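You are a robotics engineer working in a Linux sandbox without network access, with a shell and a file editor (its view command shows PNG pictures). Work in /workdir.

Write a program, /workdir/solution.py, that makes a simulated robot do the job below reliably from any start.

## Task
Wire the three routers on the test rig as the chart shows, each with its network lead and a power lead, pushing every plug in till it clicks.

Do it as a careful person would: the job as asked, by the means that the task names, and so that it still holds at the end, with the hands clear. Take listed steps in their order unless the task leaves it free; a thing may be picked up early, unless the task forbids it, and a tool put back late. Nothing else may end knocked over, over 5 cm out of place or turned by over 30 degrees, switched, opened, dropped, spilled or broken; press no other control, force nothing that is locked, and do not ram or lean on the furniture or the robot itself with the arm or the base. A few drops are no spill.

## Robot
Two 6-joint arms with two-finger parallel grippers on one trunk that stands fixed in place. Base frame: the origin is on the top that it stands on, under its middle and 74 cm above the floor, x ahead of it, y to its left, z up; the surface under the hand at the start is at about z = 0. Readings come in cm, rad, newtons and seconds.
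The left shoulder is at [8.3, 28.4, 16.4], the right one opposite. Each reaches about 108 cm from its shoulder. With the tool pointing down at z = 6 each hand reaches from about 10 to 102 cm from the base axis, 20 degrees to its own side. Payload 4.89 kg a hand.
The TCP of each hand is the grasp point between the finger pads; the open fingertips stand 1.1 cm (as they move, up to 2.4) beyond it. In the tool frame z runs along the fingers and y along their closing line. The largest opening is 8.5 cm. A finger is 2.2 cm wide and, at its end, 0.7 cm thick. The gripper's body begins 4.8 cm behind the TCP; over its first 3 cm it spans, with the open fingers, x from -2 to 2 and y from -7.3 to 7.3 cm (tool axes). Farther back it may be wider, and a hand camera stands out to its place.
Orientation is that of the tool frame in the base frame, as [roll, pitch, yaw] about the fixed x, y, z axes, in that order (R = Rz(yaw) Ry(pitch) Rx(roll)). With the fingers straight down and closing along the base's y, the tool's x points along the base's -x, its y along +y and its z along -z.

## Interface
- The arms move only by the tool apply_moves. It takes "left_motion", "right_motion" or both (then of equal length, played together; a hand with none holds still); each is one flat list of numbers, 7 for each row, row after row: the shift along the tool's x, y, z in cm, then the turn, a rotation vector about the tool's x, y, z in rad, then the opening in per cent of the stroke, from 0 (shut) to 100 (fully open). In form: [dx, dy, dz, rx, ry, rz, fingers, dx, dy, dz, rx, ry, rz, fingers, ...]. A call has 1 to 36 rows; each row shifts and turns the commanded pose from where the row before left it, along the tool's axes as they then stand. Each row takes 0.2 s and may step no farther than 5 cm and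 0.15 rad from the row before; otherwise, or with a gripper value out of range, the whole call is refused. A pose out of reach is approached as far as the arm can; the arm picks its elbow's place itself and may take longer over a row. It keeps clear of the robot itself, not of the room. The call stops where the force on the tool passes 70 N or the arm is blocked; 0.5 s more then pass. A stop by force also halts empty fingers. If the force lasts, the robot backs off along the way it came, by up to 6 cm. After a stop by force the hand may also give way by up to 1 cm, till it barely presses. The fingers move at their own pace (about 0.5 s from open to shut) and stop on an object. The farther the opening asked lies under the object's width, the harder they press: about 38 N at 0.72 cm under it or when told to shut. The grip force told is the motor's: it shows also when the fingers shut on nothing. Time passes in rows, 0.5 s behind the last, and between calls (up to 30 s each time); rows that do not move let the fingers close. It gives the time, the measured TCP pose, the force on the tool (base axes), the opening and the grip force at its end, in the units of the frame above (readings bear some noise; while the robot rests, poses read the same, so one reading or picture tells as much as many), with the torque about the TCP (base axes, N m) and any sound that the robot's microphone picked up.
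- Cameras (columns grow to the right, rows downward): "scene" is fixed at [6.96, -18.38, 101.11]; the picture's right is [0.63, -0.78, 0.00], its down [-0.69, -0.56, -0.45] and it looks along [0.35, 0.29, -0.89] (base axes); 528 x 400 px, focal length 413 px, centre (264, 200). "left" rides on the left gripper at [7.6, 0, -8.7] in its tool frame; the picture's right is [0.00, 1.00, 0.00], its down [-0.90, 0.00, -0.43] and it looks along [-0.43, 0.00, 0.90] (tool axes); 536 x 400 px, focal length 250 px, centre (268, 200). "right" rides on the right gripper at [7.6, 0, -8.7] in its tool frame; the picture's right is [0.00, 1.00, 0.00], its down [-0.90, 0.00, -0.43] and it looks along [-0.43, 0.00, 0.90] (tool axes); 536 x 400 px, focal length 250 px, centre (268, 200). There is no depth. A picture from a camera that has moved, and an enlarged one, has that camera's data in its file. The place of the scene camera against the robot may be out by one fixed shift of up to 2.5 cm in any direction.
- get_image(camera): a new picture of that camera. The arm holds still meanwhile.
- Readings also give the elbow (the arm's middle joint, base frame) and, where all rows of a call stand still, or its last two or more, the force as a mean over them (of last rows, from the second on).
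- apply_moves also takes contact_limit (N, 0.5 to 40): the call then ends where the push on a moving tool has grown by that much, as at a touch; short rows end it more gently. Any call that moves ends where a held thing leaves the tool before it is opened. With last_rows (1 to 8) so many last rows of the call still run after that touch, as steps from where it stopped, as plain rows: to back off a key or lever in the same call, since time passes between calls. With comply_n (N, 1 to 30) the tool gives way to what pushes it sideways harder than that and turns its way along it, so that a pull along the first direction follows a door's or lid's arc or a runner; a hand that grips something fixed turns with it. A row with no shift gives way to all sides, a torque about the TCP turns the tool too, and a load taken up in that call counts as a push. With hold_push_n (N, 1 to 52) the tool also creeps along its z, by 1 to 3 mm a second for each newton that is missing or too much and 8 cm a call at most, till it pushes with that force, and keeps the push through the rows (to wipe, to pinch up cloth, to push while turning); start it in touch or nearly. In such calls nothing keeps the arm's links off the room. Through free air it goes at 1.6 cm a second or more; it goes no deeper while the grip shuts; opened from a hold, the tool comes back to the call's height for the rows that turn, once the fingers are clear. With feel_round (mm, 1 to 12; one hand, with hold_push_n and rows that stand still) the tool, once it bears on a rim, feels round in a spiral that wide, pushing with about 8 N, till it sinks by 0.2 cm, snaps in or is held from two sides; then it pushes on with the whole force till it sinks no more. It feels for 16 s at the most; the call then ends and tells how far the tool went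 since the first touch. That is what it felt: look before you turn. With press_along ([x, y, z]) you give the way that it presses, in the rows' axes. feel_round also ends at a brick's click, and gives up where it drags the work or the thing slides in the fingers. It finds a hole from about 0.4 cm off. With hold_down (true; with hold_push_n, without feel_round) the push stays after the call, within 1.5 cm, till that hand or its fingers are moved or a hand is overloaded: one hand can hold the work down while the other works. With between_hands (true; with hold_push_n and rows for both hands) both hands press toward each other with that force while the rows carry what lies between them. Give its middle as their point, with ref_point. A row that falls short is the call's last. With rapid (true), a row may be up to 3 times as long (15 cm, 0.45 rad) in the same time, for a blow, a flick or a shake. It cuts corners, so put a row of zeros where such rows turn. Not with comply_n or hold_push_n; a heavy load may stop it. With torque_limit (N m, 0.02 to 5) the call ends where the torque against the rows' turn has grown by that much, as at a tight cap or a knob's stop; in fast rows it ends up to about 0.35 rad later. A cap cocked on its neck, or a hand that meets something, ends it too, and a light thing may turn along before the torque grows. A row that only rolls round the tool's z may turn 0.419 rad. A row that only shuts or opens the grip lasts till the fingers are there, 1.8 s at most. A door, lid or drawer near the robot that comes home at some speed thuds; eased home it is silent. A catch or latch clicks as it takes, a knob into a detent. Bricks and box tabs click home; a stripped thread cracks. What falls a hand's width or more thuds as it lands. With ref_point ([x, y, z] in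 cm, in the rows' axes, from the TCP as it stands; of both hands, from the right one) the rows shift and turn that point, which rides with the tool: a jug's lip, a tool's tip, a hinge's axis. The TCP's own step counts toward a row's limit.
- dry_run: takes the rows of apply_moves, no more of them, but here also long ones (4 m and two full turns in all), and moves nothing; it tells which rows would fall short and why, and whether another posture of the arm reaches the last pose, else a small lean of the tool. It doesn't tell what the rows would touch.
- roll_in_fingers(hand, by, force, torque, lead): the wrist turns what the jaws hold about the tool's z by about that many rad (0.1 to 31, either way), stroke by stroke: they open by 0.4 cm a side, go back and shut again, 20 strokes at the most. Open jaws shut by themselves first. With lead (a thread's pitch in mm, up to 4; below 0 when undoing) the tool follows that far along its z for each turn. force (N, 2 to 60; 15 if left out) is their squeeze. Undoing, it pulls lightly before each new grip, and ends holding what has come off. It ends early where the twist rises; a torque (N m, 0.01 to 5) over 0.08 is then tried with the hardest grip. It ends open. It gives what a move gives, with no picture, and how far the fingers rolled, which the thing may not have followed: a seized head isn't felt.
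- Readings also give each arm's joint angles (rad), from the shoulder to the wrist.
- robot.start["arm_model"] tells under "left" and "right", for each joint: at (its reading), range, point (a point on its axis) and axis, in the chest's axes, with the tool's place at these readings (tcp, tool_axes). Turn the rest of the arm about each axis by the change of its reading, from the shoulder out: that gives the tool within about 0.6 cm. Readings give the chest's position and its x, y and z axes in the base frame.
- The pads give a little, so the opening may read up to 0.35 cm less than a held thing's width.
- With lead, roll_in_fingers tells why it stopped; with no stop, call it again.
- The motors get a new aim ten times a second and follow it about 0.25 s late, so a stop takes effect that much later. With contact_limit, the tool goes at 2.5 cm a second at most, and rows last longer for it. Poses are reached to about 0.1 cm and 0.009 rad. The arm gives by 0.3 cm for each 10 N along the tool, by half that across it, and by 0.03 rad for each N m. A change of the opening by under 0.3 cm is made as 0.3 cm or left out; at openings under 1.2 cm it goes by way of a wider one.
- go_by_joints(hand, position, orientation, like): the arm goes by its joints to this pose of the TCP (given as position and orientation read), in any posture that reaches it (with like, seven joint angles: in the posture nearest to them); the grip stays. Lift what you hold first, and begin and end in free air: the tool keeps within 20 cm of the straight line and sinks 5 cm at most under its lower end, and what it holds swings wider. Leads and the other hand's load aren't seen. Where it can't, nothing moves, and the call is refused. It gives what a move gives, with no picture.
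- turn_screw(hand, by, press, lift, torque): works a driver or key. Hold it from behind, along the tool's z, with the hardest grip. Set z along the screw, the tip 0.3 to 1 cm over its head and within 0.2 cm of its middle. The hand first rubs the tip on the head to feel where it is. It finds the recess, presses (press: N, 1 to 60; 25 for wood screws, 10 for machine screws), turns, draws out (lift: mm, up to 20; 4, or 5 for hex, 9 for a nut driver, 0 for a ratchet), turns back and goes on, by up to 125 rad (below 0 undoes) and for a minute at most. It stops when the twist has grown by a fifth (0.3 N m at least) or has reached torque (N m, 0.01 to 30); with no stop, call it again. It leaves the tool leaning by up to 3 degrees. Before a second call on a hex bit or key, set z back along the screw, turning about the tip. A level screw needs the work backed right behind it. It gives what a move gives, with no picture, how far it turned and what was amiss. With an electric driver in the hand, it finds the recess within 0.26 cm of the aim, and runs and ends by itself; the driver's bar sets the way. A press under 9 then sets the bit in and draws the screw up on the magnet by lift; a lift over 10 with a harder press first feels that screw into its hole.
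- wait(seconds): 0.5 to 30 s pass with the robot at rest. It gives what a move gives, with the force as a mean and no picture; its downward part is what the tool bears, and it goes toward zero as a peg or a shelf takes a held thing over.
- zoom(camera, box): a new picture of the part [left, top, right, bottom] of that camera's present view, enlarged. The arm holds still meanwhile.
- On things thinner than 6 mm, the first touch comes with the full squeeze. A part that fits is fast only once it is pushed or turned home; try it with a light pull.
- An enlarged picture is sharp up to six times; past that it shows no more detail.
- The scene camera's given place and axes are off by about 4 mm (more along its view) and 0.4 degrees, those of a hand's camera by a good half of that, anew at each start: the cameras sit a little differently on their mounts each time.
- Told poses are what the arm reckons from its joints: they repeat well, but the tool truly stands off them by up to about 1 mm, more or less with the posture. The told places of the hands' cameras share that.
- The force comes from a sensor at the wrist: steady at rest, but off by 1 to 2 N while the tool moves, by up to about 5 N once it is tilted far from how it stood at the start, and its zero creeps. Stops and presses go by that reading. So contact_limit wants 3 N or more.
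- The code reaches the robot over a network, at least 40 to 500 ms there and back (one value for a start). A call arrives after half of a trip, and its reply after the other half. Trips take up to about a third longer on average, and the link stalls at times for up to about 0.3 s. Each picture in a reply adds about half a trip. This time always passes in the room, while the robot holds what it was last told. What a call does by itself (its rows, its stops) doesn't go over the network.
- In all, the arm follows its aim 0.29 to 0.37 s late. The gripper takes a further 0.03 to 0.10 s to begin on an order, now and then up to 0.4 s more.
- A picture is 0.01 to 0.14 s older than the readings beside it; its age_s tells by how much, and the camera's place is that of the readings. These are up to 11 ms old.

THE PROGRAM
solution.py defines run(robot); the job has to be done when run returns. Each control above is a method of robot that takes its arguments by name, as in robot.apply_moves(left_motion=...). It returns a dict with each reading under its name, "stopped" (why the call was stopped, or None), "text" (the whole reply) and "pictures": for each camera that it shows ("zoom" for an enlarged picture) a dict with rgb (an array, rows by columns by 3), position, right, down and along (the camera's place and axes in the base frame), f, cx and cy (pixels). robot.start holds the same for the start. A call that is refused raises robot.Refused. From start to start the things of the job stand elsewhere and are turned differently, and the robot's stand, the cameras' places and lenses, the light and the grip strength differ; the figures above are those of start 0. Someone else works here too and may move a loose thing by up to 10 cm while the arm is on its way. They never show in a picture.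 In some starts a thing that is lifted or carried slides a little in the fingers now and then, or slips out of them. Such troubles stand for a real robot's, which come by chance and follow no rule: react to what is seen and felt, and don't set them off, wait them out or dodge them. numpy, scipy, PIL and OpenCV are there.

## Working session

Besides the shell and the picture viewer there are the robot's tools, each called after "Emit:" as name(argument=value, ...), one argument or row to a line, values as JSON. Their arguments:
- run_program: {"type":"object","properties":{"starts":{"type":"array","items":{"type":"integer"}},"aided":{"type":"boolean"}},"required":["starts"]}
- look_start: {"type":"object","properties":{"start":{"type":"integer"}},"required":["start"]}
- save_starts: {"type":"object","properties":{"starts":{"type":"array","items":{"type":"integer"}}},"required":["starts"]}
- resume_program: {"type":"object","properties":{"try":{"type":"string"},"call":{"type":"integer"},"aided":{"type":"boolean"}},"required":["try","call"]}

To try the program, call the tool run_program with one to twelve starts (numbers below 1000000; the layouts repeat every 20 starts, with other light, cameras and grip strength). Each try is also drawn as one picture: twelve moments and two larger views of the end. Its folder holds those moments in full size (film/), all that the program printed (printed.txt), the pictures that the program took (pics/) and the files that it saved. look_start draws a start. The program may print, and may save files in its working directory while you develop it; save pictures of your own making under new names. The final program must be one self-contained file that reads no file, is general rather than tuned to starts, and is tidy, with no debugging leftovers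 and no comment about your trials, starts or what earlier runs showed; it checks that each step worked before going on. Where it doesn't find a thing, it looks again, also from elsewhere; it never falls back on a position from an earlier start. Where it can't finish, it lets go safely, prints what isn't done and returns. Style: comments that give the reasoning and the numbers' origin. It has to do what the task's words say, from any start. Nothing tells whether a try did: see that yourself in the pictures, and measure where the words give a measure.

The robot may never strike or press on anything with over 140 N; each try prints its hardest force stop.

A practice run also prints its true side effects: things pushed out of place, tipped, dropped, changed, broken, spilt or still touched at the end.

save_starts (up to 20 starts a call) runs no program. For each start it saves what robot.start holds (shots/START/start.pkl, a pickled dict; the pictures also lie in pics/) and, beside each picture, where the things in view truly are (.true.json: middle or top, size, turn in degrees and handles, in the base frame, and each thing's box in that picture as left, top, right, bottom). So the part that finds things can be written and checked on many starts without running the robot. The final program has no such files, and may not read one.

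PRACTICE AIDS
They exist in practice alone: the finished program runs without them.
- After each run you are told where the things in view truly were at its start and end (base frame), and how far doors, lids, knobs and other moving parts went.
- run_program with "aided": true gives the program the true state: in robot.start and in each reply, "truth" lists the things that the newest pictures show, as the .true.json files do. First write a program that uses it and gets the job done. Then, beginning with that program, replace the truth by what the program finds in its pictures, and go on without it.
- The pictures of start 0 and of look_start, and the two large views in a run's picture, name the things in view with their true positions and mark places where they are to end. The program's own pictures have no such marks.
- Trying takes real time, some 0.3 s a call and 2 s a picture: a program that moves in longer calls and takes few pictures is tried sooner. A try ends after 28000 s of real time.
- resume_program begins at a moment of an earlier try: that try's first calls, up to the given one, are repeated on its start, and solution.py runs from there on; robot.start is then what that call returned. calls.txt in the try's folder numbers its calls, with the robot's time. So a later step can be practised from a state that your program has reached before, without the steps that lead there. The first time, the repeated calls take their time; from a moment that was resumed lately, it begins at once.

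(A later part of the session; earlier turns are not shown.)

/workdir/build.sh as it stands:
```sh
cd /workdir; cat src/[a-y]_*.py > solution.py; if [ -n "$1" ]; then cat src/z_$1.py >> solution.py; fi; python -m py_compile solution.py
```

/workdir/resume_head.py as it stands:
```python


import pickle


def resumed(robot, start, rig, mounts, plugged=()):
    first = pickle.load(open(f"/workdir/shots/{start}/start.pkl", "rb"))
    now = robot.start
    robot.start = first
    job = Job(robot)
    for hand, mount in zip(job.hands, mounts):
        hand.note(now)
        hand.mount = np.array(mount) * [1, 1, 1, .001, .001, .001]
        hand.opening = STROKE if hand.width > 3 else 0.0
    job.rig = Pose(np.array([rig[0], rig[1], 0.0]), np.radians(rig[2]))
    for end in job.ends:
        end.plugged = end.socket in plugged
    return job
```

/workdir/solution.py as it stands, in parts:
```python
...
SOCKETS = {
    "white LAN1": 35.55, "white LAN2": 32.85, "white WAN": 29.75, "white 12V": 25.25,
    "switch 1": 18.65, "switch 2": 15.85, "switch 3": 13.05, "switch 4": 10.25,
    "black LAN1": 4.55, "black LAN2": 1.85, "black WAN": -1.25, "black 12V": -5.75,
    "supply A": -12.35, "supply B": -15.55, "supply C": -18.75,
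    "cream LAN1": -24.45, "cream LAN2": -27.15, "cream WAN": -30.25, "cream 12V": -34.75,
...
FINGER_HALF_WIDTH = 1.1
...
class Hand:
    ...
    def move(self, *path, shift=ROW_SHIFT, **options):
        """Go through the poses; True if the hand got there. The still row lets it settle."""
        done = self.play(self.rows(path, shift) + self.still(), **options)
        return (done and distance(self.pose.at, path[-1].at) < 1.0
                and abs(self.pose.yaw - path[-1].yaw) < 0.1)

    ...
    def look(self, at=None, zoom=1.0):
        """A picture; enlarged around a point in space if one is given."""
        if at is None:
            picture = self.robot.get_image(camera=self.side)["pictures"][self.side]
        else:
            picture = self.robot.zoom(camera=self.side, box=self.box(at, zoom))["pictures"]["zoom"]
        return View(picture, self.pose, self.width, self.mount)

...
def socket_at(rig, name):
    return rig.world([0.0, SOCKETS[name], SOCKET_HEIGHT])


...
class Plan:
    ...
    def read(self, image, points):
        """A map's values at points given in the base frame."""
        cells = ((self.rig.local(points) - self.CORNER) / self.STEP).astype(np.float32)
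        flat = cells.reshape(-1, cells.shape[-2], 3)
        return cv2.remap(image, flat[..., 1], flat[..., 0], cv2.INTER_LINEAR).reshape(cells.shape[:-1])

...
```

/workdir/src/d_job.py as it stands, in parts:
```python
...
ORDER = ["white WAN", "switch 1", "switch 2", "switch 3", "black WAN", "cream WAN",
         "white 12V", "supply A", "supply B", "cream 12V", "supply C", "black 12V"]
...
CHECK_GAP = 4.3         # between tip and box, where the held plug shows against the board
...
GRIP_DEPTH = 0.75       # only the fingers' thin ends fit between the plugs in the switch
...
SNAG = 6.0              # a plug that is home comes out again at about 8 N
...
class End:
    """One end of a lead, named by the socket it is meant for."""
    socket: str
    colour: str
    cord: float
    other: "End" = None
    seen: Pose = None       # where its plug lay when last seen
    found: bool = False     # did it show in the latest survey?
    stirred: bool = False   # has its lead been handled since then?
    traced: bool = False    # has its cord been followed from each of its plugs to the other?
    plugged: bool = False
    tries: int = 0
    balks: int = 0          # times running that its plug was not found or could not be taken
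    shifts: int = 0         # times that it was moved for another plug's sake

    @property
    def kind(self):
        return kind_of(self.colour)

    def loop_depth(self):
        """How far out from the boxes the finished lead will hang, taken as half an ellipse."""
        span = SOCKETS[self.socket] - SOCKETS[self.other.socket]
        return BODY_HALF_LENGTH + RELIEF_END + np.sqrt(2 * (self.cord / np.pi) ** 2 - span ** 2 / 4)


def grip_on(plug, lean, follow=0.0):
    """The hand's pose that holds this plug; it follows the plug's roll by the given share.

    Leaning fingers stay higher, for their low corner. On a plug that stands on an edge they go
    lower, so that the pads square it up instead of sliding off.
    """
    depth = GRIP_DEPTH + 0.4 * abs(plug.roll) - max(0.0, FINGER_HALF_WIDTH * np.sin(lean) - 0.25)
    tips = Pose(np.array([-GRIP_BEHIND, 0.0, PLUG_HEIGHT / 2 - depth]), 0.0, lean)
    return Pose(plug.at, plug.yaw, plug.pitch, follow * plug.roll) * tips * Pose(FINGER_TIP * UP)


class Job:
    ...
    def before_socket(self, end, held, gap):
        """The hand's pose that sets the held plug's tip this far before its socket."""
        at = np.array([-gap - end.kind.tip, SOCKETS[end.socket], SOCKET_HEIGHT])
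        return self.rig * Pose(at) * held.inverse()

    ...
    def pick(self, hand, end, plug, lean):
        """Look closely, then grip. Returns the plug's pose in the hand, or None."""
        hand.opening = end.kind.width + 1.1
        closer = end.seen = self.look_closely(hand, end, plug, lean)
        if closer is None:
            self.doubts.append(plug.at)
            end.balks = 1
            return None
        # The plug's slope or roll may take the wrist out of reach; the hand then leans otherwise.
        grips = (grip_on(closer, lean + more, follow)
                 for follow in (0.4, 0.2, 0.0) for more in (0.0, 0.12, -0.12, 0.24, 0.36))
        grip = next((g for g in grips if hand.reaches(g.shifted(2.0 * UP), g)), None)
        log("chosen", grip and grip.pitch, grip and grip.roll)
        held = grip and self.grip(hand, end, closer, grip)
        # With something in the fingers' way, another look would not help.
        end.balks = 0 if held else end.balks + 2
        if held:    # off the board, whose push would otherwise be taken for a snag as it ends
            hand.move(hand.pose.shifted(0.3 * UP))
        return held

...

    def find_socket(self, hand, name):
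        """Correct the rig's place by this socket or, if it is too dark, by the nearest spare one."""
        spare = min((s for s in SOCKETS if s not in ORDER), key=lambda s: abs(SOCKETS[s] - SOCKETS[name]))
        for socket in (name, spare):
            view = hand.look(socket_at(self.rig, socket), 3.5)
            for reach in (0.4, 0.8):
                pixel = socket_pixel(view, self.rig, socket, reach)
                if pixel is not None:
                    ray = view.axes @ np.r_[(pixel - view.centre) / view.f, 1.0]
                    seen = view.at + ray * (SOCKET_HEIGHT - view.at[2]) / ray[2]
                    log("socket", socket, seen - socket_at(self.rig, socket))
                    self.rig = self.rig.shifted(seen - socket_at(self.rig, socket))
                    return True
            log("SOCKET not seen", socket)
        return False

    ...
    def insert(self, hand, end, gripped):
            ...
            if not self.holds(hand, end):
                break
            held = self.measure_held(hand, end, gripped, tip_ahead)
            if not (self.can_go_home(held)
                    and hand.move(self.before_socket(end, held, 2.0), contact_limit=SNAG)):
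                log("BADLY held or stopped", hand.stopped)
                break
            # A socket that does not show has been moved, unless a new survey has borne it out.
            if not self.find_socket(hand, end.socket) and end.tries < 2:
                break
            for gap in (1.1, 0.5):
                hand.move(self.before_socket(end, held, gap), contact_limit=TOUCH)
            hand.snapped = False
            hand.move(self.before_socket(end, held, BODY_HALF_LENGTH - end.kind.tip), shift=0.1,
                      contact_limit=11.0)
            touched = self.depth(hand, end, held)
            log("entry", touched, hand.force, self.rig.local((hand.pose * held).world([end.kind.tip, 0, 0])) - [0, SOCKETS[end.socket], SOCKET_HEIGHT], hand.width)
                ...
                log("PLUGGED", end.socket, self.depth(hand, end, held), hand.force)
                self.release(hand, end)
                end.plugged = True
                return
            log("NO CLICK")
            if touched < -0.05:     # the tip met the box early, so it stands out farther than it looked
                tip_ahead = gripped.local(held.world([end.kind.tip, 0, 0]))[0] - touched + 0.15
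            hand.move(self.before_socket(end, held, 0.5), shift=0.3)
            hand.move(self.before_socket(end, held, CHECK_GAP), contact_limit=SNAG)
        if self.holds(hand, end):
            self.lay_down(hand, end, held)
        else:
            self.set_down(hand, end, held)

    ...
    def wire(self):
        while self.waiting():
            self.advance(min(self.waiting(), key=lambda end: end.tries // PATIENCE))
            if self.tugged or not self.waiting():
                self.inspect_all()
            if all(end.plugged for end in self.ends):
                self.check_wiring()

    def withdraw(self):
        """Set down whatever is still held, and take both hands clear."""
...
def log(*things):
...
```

View /workdir/view/out.png

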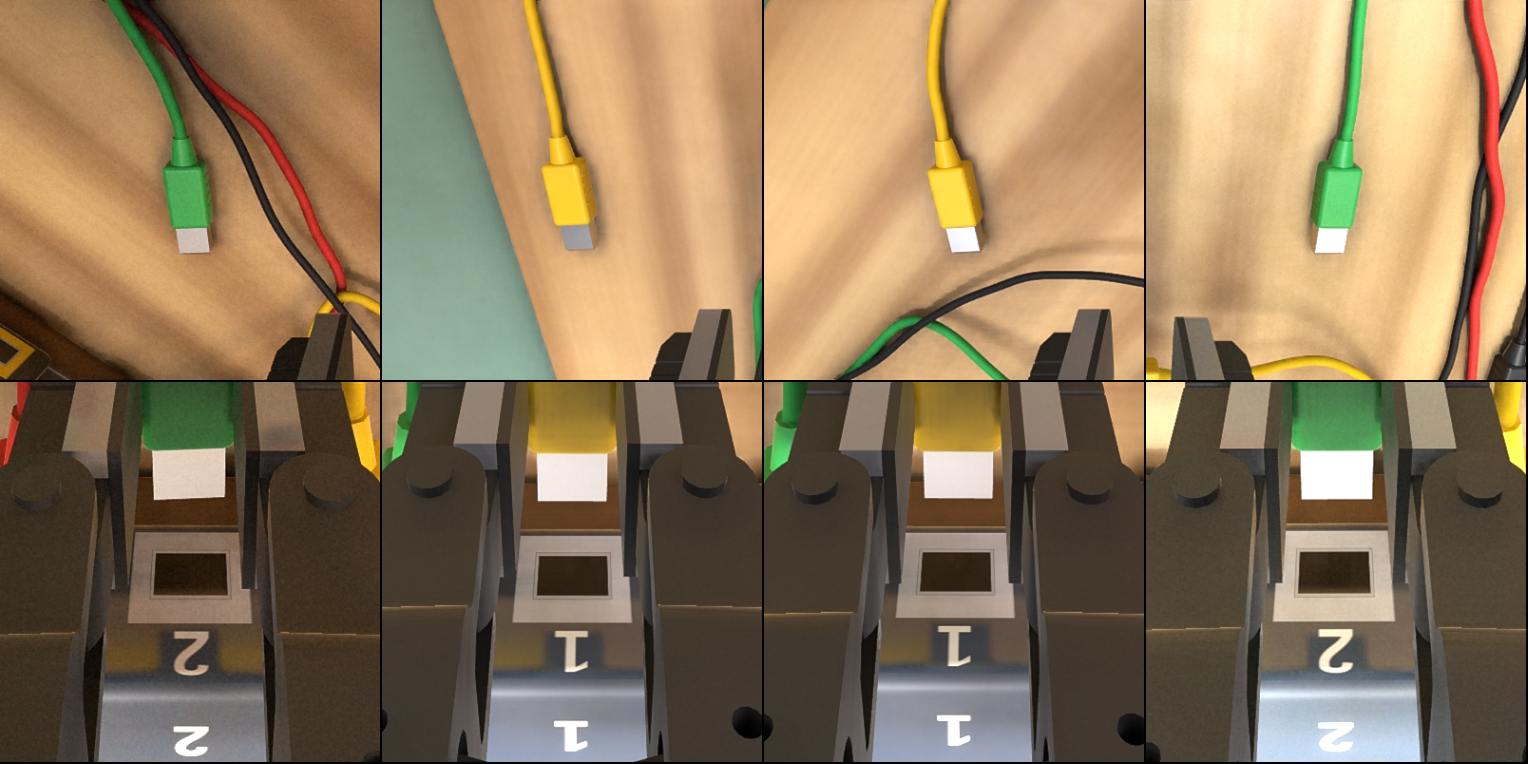

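```bash
cd /workdir && python - <<'EOF'
def edit(p,pairs):
    s=open(p).read()
    for a,b in pairs:
        assert s.count(a)==1,(a,s.count(a)); s=s.replace(a,b)
    open(p,'w').write(s)
edit('src/d_job.py',[
('''    shifts: int = 0 ''','''    jams: int = 0           # times that it was brought to its socket and did not go in
    shifts: int = 0 '''),
('''def grip_on(plug, lean, follow=0.0):''','''def grip_on(plug, lean, follow=0.0, shallower=0.0):'''),
('''    depth = GRIP_DEPTH + 0.4 * abs(plug.roll) - max(0.0, FINGER_HALF_WIDTH * np.sin(lean) - 0.25)
''','''    depth = (max(GRIP_DEPTH + 0.4 * abs(plug.roll) - shallower, 0.55)
             - max(0.0, FINGER_HALF_WIDTH * np.sin(lean) - 0.25))
'''),
('''        grips = (grip_on(closer, lean + more, follow)
''','''        grips = (grip_on(closer, lean + more, follow, shallower)
'''),
('''        # The plug's slope or roll may take''','''        # In the switch, a plug that did not go in may have been held up by a finger on its neighbour.
        shallower = 0.22 * (end.jams % 3) * ("switch" in end.socket)
        # The plug's slope or roll may take'''),
('''            hand.move(self.before_socket(end, held, CHECK_GAP), contact_limit=SNAG)
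        if self.holds''','''            hand.move(self.before_socket(end, held, CHECK_GAP), contact_limit=SNAG)
        else:
            end.jams += 1
        if self.holds'''),
('''    def find_socket(self, hand, name):
        """Correct the rig's place by this socket or, if it is too dark, by the nearest spare one."""
        spare = min((s for s in SOCKETS if s not in ORDER), key=lambda s: abs(SOCKETS[s] - SOCKETS[name]))
        for socket in (name, spare):
            view = hand.look(socket_at(self.rig, socket), 3.5)
            for reach in (0.4, 0.8):
''','''    def find_socket(self, hand, end):
        """Correct the rig's place by this socket or, if it is too dark, by the nearest spare one.

        A socket shows within 0.2 cm of its place unless the rig has been moved. Only once the rig
        has been looked at again is the search widened, or it might take a neighbour for it.
        """
        spare = min((name for name in SOCKETS if name not in ORDER),
                    key=lambda name: abs(SOCKETS[name] - SOCKETS[end.socket]))
        for socket in (end.socket, spare):
            view = hand.look(socket_at(self.rig, socket), 3.5)
            for reach in (0.35, 0.8)[:end.tries]:
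'''),
('self.find_socket(hand, end.socket)','self.find_socket(hand, end)'),
])
EOF
sh build.sh; head -3 runs/035_start13/log.txt | cut -c1-100; tail -1 runs/035_start13/calls.txt
cat resume_head.py >> solution.py; python - <<'EOF'
import re
L=open('/workdir/runs/035_start13/log.txt').read().splitlines()
num=lambda t:[float(x) for x in re.findall(r'-?\d+\.\d+',t)]
r=num([l for l in L if l.startswith('right ')][0]); l=num([l for l in L if l.startswith('left ')][0])
open('/workdir/solution.py','a').write(f'''

def run(robot):
    job = resumed(robot, 13, ({l[0]}, {l[1]}, {l[3]}), ({l[4:10]}, {r[4:10]}), [s for s in ORDER if s != "switch 2"])
    for e in job.ends:
        e.jams, e.tries = 1, 14
    job.wire()
    job.withdraw()
    print([e.socket for e in job.ends if not e.plugged], job.crossed)
''')
EOF
```

```text
FAULTPLAN {2: 'drop', 10: 'drop', 11: 'drop', 7: 'drop', 3: 'slide', 1: 'slide', 0: 'slide', 5: 'rig
right 53 [39.71 -12.73 0.00] 0.60 [0.18 -0.15 0.21] [0.74 -0.62 0.48]
left 46 [39.74 -12.78 0.00] 0.58 [0.10 0.07 0.41] [0.76 0.01 0.47]
1561 3189.8 s apply_moves
```

Emit:
resume_program(
  try="035_start13",
  call=1561,
)

```text
start 13: the program ran to its end; ended at 3305 s after 65 calls; force stops 0; side effects: none; picture: runs/036_start13/film.png
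truly, at the start (base frame, cm): yellow network lead middle [33.0, 0.1, 1.7]; yellow network plug middle [32.9, 17.4, 2.0], turned 1.0 degrees; yellow network plug middle [33.2, -17.1, 2.0], turned -179.0 degrees; green network lead middle [30.0, -19.9, 1.7]; green network plug middle [29.8, -1.1, 2.0], turned 1.0 degrees; green network plug middle [30.2, -38.6, 2.0], turned -179.0 degrees; red network lead middle [26.8, -12.9, 1.7]; red network plug middle [26.5, 16.8, 2.0], turned 1.0 degrees; red network plug middle [27.0, -42.7, 2.0], turned -179.0 degrees; black power lead middle [23.4, -7.9, 1.6]; black power plug middle [23.3, 18.1, 2.0], turned 1.0 degrees; black power plug middle [23.7, -34.0, 2.0], turned -179.0 degrees; black power lead middle [20.3, -18.0, 1.6]; black power plug middle [20.1, 8.1, 2.0], turned 1.0 degrees; black power plug middle [20.6, -44.1, 2.0], turned -179.0 degrees; black power lead middle [17.3, -11.0, 1.6]
truly, at the end (base frame, cm): yellow network lead middle [30.9, 7.8, 3.6]; yellow network plug middle [38.3, 16.9, 4.8], turned -86.0 degrees; yellow network plug middle [38.5, 5.8, 4.8], turned -86.0 degrees; green network lead middle [29.2, -5.9, 3.3]; green network plug middle [38.4, 3.1, 4.8], turned -89.0 degrees; green network plug middle [38.6, -14.0, 4.8], turned -90.0 degrees; red network lead middle [29.6, -18.4, 2.8]; red network plug middle [38.5, 0.3, 4.8], turned -92.0 degrees; red network plug middle [38.8, -42.9, 4.8], turned -93.0 degrees; black power lead middle [28.9, -7.3, 3.0]; black power plug middle [38.2, 12.4, 4.8], turned -89.0 degrees; black power plug middle [38.6, -25.1, 4.8], turned -90.0 degrees; black power lead middle [27.7, -34.4, 3.0]; black power plug middle [38.5, -31.5, 4.8], turned -90.0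 degrees; black power plug middle [38.7, -47.5, 4.8], turned -90.0 degrees; black power lead middle [25.4, -21.6, 2.8]
[] None
```

```bash
cd /workdir && sh build.sh && wc -l solution.py src/*.py && ls
```

```text
  1576 solution.py
   410 src/a_base.py
   368 src/b_leads.py
   798 src/d_job.py
    42 src/z_exp.py
    32 src/z_reach.py
  3226 total
__pycache__
ba0.pkl
ba0.py
brief.sh
build.sh
dev.py
faults.py
geo.py
lib0.py
mont.py
odd.sh
old_d_job_017.py
pics
pk.py
replay.py
resume_head.py
runs
sheet.py
shots
solution.py
src
src_019
src_031
start0
t1.py
t10.py
t11.py
t12.py
t13.py
t14.py
t15.py
t16.py
t17.py
t2.py
t3.py
t4.py
t5.py
t6.py
t7.py
t8.py
t9.py
view
```

```bash
cd /workdir && cat src/a_base.py
```

```text
"""Wire the three routers on the test rig: six leads, twelve plugs, one plug at a time.

Lengths are in cm, angles in rad, forces in N. All looking is done with the hand cameras.
"""
import itertools
from dataclasses import dataclass

import cv2
import numpy as np
from numpy.lib.stride_tricks import sliding_window_view
from scipy.optimize import least_squares, linear_sum_assignment, minimize
from scipy.spatial.transform import Rotation

# ---------------------------------------------------------------- the rig and the leads
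# The rig's own frame: the origin lies on the table under the middle of the row of boxes,
# x goes into their fronts, y runs along them to the left. Sizes are measured on the rig.
BOARD_TOP = 1.4
BOARD_DEPTH, BOARD_HALF_LENGTH = 24.0, 38.0     # the part in front of the boxes
SOCKET_HEIGHT = 4.8
SOCKETS = {
    "white LAN1": 35.55, "white LAN2": 32.85, "white WAN": 29.75, "white 12V": 25.25,
    "switch 1": 18.65, "switch 2": 15.85, "switch 3": 13.05, "switch 4": 10.25,
    "black LAN1": 4.55, "black LAN2": 1.85, "black WAN": -1.25, "black 12V": -5.75,
    "supply A": -12.35, "supply B": -15.55, "supply C": -18.75,
    "cream LAN1": -24.45, "cream LAN2": -27.15, "cream WAN": -30.25, "cream 12V": -34.75,
}
POWER_SOCKETS = [name for name in SOCKETS if "12V" in name or "supply" in name]
NETWORK_SOCKETS = [name for name in SOCKETS if name not in POWER_SOCKETS]

# The chart: "Yellow 1, green 2, red 3: to the blue WAN ports. Black leads, 12 V: A to white,
# B to black, C to cream." Each row: colour, cord length, left socket, right socket.
CHART = [
    ("yellow", 30.0, "white WAN", "switch 1"),
    ("green", 33.0, "switch 2", "black WAN"),
    ("red", 55.0, "switch 3", "cream WAN"),
    ("black", 48.0, "white 12V", "supply A"),
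    ("black", 48.0, "black 12V", "supply B"),
    ("black", 48.0, "supply C", "cream 12V"),
]

# ---------------------------------------------------------------- poses
DOWN = np.diag([-1.0, 1.0, -1.0])   # fingers down; the camera rides on the robot's side of them
UP = np.array([0.0, 0.0, 1.0])


def turned(yaw, pitch=0.0, roll=0.0):
    """Axes whose x heads along yaw and points upward by pitch."""
    return Rotation.from_euler("ZYX", [yaw, -pitch, roll]).as_matrix()


def heading(yaw):
    return np.stack([np.cos(yaw), np.sin(yaw), 0.0 * yaw], axis=-1)


def bearing(vectors):
    return np.arctan2(vectors[..., 1], vectors[..., 0])


def distance(first, second):
    return np.linalg.norm(first - second, axis=-1)


def unit(vectors):
    return vectors / np.linalg.norm(vectors, axis=-1, keepdims=True)


def wrapped(angle):
    return (angle + np.pi) % (2 * np.pi) - np.pi


@dataclass
class Pose:
    """Place and turn of a plug (x toward its tip), of the rig, or of a hand.

    For a hand, x points away from its camera and z toward its wrist, so it holds a level plug
    upright when both have the same yaw, and a positive pitch leans the wrist back.
    """
    at: np.ndarray
    yaw: float = 0.0
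    pitch: float = 0.0
    roll: float = 0.0

    @classmethod
    def of(cls, at, axes, near=0.0):
        """Of the yaws that give these axes, the one nearest to near is taken."""
        yaw, dip, roll = Rotation.from_matrix(axes).as_euler("ZYX")
        return cls(np.asarray(at, float), near + wrapped(yaw - near), -dip, roll)

    @property
    def axes(self):
        return turned(self.yaw, self.pitch, self.roll)

    def world(self, points):
        return self.at + np.asarray(points, float) @ self.axes.T

    def local(self, points):
        return (np.asarray(points, float) - self.at) @ self.axes

    def shifted(self, by):
        return Pose(self.at + by, self.yaw, self.pitch, self.roll)

    def __mul__(self, inner):
        return Pose.of(self.world(inner.at), self.axes @ inner.axes, self.yaw + inner.yaw)

    def inverse(self):
        return Pose.of(-self.at @ self.axes, self.axes.T, -self.yaw)

    def raised(self, height):
        return self.shifted(max(0.0, height - self.at[2]) * UP)


# ---------------------------------------------------------------- pictures
FINGER_TIP = 2.4            # beyond the TCP, at the small openings used on plugs
FINGER_HALF_WIDTH = 1.1


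class View:
    """A hand camera's picture, with the hand's pose and the correction of its mount."""

    def __init__(self, picture, hand_pose, opening, mount):
        self.rgb = np.asarray(picture["rgb"], np.float32)
        self.f = picture["f"]
        self.centre = np.array([picture["cx"], picture["cy"]], float)
        self.told_at = np.array(picture["position"], float)
        self.told_axes = np.column_stack([picture[k] for k in ("right", "down", "along")])
        self.hand_pose, self.opening = hand_pose, opening
        self.remount(mount)

    def remount(self, mount):
        self.at = self.told_at + self.told_axes @ mount[:3]
        self.axes = self.told_axes @ Rotation.from_rotvec(mount[3:]).as_matrix()

    def project(self, points):
        seen = (np.asarray(points, float) - self.at) @ self.axes
        return self.centre + self.f * seen[..., :2] / np.maximum(seen[..., 2:], 0.1)

    def sample(self, points, image=None):
        """The picture's colours (or another image's values) at a grid of points in space."""
        pixels = (self.project(points) - 0.5).astype(np.float32)
        return cv2.remap(self.rgb if image is None else image, pixels[..., 0], pixels[..., 1],
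                         cv2.INTER_LINEAR, borderMode=cv2.BORDER_REPLICATE)

    def shows(self, points):
        """Which points lie in the picture and are not hidden by the hand's own gripper."""
        pixels = self.project(points)
        inside = np.all((pixels > 1) & (pixels < np.array(self.rgb.shape[1::-1]) - 1), axis=-1)
        eye = self.hand_pose.local(self.at)
        sight = self.hand_pose.local(points) - eye
        # The line of sight where it passes the fingers' near edge.
        passing = eye + sight * ((-FINGER_HALF_WIDTH - eye[0]) / np.maximum(sight[..., :1], 1e-3))
        above_tip = passing[..., 2] + FINGER_TIP + 0.1
        aside = np.abs(passing[..., 1]) - self.opening / 2
        # It may still meet a pad's face farther on, where it has spread by up to a third.
        spread = np.abs(passing[..., 1]) * np.clip(above_tip / 9.0, 0, 0.34)
        on_finger = (above_tip > 0) & (aside + spread > -0.05) & (aside < 1.5 + above_tip)
        return inside & ~on_finger & (above_tip < 6.0)


def grid(origin, first, second, shape, step):
    """Points of a plane: rows run along first, columns along second, from origin."""
    rows, columns = np.meshgrid(np.arange(shape[0]), np.arange(shape[1]), indexing="ij")
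    return origin + step * (rows[..., None] * first + columns[..., None] * second)


def blurred(image, sigma):
    return cv2.GaussianBlur(image, (0, 0), sigma)


def tint(rgb, colour):
    """How strongly each pixel shows a colour, as a share of its brightness."""
    r, g, b = np.moveaxis(rgb, -1, 0)
    excess = {"red": r - 2 * g + np.minimum(b, g),
              "green": g - np.maximum(r, b),
              "yellow": np.minimum(r, g) - b - 0.5 * np.abs(r - g),
              "blue": b - r}[colour]
    return excess / (rgb.max(axis=-1) + 15.0)


# ---------------------------------------------------------------- hands
SIGNS = {"left": 1, "right": -1}
STROKE = 8.5
ROW_SHIFT, ROW_TURN, MOST_ROWS = 4.0, 0.14, 36      # a little under the interface's limits
TRAVEL_HEIGHT = 16.0        # of the TCP with empty fingers; the boxes are 8.2 high


def told_pose(reply, side):
    """A hand's pose. Its wrist can turn past a half turn; the joints tell which way it has."""
    joints = reply[side + "_joint angles"]
    wound = (joints[-1] - joints[0]) * SIGNS[side]      # the arms are mirror images
    axes = Rotation.from_euler("xyz", reply[side + "_orientation"]).as_matrix()
    return Pose.of(reply[side + "_position"], axes @ DOWN, wound)


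class Hand:
    """One arm. Moves are reckoned from the measured pose, so errors never add up."""

    def __init__(self, robot, side):
        self.robot, self.side = robot, side
        self.sign = SIGNS[side]
        first_joint = robot.start["arm_model"][side]["point"][0]
        self.base = (np.array(robot.start["chest position"]) + first_joint) * [1, 1, 0]
        # High and out on its own side, where the other arm has the whole rig to itself.
        self.parked = Pose(np.array([36.0, self.sign * 45.0, 37.0]))
        self.mount = np.zeros(6)
        self.opening = STROKE
        self.snapped = False
        self.note(robot.start)

    def note(self, reply):
        self.pose = told_pose(reply, self.side)
        self.width = reply[self.side + "_gripper_width"]
        self.force = np.array(reply[self.side + "_contact_force"], float)
        self.stopped = reply["stopped"]
        self.snapped |= any("snap" in line or "click" in line
                            for line in reply["text"].splitlines() if line.startswith("heard"))

    def rows(self, path, shift=ROW_SHIFT, turn=ROW_TURN):
        """Rows along straight lines through the poses; yaw never wraps, so no wrist winds up."""
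        rows, now = [], self.pose
        for goal in path:
            start = now
            swing = np.array([goal.yaw - start.yaw, goal.pitch - start.pitch,
                              goal.roll - start.roll])
            count = int(np.ceil(max(np.linalg.norm(goal.at - start.at) / shift,
                                    np.abs(swing).sum() / turn, 1)))
            for share in np.arange(1, count + 1) / count:
                step = Pose(start.at + share * (goal.at - start.at),
                            *(np.array([start.yaw, start.pitch, start.roll]) + share * swing))
                tool = now.axes @ DOWN
                spin = Rotation.from_matrix(tool.T @ step.axes @ DOWN).as_rotvec()
                rows.append([*((step.at - now.at) @ tool), *spin, 100 * self.opening / STROKE])
                now = step
        return rows

    def still(self, count=1):
        return [[0.0] * 6 + [100 * self.opening / STROKE]] * count

    def play(self, rows, **options):
        """Run the rows; True if nothing stopped them."""
        for first in range(0, len(rows), MOST_ROWS):
            motion = [float(v) for row in rows[first:first + MOST_ROWS] for v in row]
            self.note(self.robot.apply_moves(**{self.side + "_motion": motion}, **options))
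            if self.stopped:
                return False
        return True

    def move(self, *path, shift=ROW_SHIFT, **options):
        """Go through the poses; True if the hand got there. The still row lets it settle."""
        done = self.play(self.rows(path, shift) + self.still(), **options)
        return (done and distance(self.pose.at, path[-1].at) < 1.0
                and abs(self.pose.yaw - path[-1].yaw) < 0.1)

    def travel(self, goal):
        """Go over the top of the rig to a pose; an arm that gets stuck is unwound and tries again."""
        def go():
            return self.move(self.pose.raised(TRAVEL_HEIGHT), goal.raised(TRAVEL_HEIGHT), goal)
        return go() or (self.unwind() and go())

    def unwind(self):
        """Park by the joints, in the posture of the start."""
        log("UNWIND", self.side, self.pose.at, self.pose.yaw, self.pose.pitch, self.stopped)
        self.move(self.pose.raised(self.parked.at[2]))
        try:
            self.note(self.robot.go_by_joints(
                hand=self.side, position=self.parked.at.tolist(), orientation=[np.pi, 0.0, np.pi],
                like=list(self.robot.start[self.side + "_joint angles"])))
        except self.robot.Refused:
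            return False
        return not self.stopped

    def park(self):
        if distance(self.pose.at, self.parked.at) > 2.0:
            self.travel(self.parked)

    def reaches(self, *path):
        motion = [float(v) for row in self.rows(path, 15.0, 0.6)[:MOST_ROWS] for v in row]
        try:
            reply = self.robot.dry_run(**{self.side + "_motion": motion})
        except self.robot.Refused:
            return False
        return "fall short" not in reply["text"]

    def open_to(self, opening):
        self.opening = opening
        return self.play(self.still(3))

    def look(self, at=None, zoom=1.0):
        """A picture; enlarged around a point in space if one is given."""
        if at is None:
            picture = self.robot.get_image(camera=self.side)["pictures"][self.side]
        else:
            picture = self.robot.zoom(camera=self.side, box=self.box(at, zoom))["pictures"]["zoom"]
        return View(picture, self.pose, self.width, self.mount)

    def box(self, at, zoom):
        # The camera keeps its place on the hand, so the picture at the start stands for any.
        then = told_pose(self.robot.start, self.side)
        view = View(self.robot.start["pictures"][self.side], then, STROKE, self.mount)
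        whole = np.array(view.rgb.shape[1::-1])
        size = np.round(whole / zoom)
        corner = np.clip(np.round(view.project(then.world(self.pose.local(at))) - size / 2),
                         0, whole - size)
        return [int(v) for v in (*corner, *(corner + size))]


# ---------------------------------------------------------------- finding the rig
def socket_at(rig, name):
    return rig.world([0.0, SOCKETS[name], SOCKET_HEIGHT])


def rough_rig(views):
    """Match the routers' blue and yellow frames, as a pattern, in the plane of the sockets.

    Returns the best pose and how many routers show there.
    """
    step, shape = 0.2, (300, 800)
    points = grid(np.array([15.0, -80.0, SOCKET_HEIGHT]), heading(0.0), heading(np.pi / 2),
                  shape, step)
    spots = {}
    for colour in ("blue", "yellow"):
        seen = []
        for view in views:
            flat = view.sample(points, tint(view.rgb, colour))
            seen.append((blurred(flat, 0.6 / step) - blurred(flat, 2.0 / step))
                        * view.shows(points))
        # A frame stands out from its surroundings by 0.1 or more.
        spots[colour] = np.clip(np.max(seen, axis=0) / 0.1, 0, None).astype(np.float32)

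    def frame(name, yaw):
        y = SOCKETS[name] / step
        offset = np.float32([[1, 0, y * np.cos(yaw)], [0, 1, -y * np.sin(yaw)]])
        return cv2.warpAffine(spots["blue" if "WAN" in name else "yellow"], offset, shape[::-1],
                              flags=cv2.WARP_INVERSE_MAP | cv2.INTER_LINEAR)

    best = (-1.0, None, 0)
    for yaw in np.radians(np.arange(-30, 30.1, 1.0)):
        routers = np.array([np.cbrt(frame(box + " WAN", yaw) * frame(box + " LAN1", yaw)
                                    * frame(box + " LAN2", yaw))
                            for box in ("white", "black", "cream")])
        score = routers.sum(axis=0)
        i, j = np.unravel_index(score.argmax(), shape)
        if score[i, j] > best[0]:
            best = (score[i, j], Pose(points[i, j] * [1, 1, 0], yaw),
                    int((routers[:, i, j] > 0.4).sum()))
    return best[1:]


def socket_pixel(view, rig, name, reach):
    """Where an empty socket shows, within reach of its expected place; None if it is unclear.

    A socket looks the same when turned half round, whatever its colours and the light, so
    its middle is the point about which the straightened picture best matches itself.
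    """
    step = 0.04
    half = np.array([0.55, 0.55] if name in POWER_SOCKETS else [0.65, 0.85])
    window, span = np.round(half / step).astype(int), int(round(reach / step))
    across = rig.axes[:, 1]
    middle = socket_at(rig, name)
    corner = middle - step * ((window[0] + span) * UP + (window[1] + span) * across)
    if not view.shows(middle + np.outer([-1, 0, 1], (half[1] - 0.3) * across)).all():
        return None
    patch = np.sqrt(view.sample(grid(corner, UP, across, 2 * (window + span) + 1, step)))
    tiles = sliding_window_view(blurred(patch, 1.0) - blurred(patch, 5.0), 2 * window + 1,
                                axis=(0, 1))
    match = np.einsum("ijckl,ijckl->ij", tiles, tiles[..., ::-1, ::-1])
    plausible = np.ones(match.shape, bool)
    if name in NETWORK_SOCKETS:     # a dark hole with a lighter frame on all four sides
        shade = sliding_window_view(blurred(patch.max(axis=-1), 2.0), 2 * window + 1)
        rows, columns = window
        plausible = (shade[..., [0, -1, rows, rows], [columns, columns, 0, -1]].min(axis=-1)
                     > 1.04 * shade[..., rows, columns])
    i, j = np.unravel_index((match * plausible).argmax(), match.shape)
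    if (min(i, j) == 0 or max(i, j) == 2 * span or match[i, j] < 0.5 * (tiles[i, j] ** 2).sum()
            or match[i, j] < match[i - 1:i + 2, j - 1:j + 2].max()):
        return None

    def summit(before, top, after):
        return (before - after) / (2 * (before + after - 2 * top))

    rise = i - span + summit(*match[i - 1:i + 2, j])
    side = j - span + summit(*match[i, j - 1:j + 2])
    return view.project(middle + step * (rise * UP + side * across))


def fit_rig(views, rig, names, reach, mount=None):
    """The rig's pose from the sockets seen; with a mount given, that is refined along with it.

    Returns the pose, the mount and how many sightings agree with them.
    """
    sightings = [(view, name, pixel) for view in views for name in names
                 if np.linalg.norm(socket_at(rig, name) - view.at) < 36.0   # too small beyond
                 for pixel in [socket_pixel(view, rig, name, reach)] if pixel is not None]
    if not sightings:
        return rig, mount, 0
    # What is known beforehand: the rig within about 1 cm, a mount as the interface says.
    start = np.r_[rig.at[:2], rig.yaw, [] if mount is None else np.zeros(6)]
    spread = np.r_[1.0, 1.0, 0.02, [0.25] * 3, [0.005] * 3][:len(start)]

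    def misses(x):
        if mount is not None:
            for view in views:
                view.remount(x[3:])
        pose = Pose(np.r_[x[:2], 0.0], x[2])
        off = np.ravel([(view.project(socket_at(pose, name)) - pixel) / view.f
                        for view, name, pixel in sightings]) / 0.002    # about half a pixel
        return np.r_[off / (1 + off ** 2) ** 0.25, (x - start) / spread]    # strays count less

    x = least_squares(misses, start, x_scale=spread).x
    agreeing = (np.abs(misses(x)[:2 * len(sightings)]).reshape(-1, 2).max(axis=1) < 1.5).sum()
    return Pose(np.r_[x[:2], 0.0], x[2]), (None if mount is None else x[3:]), int(agreeing)
```

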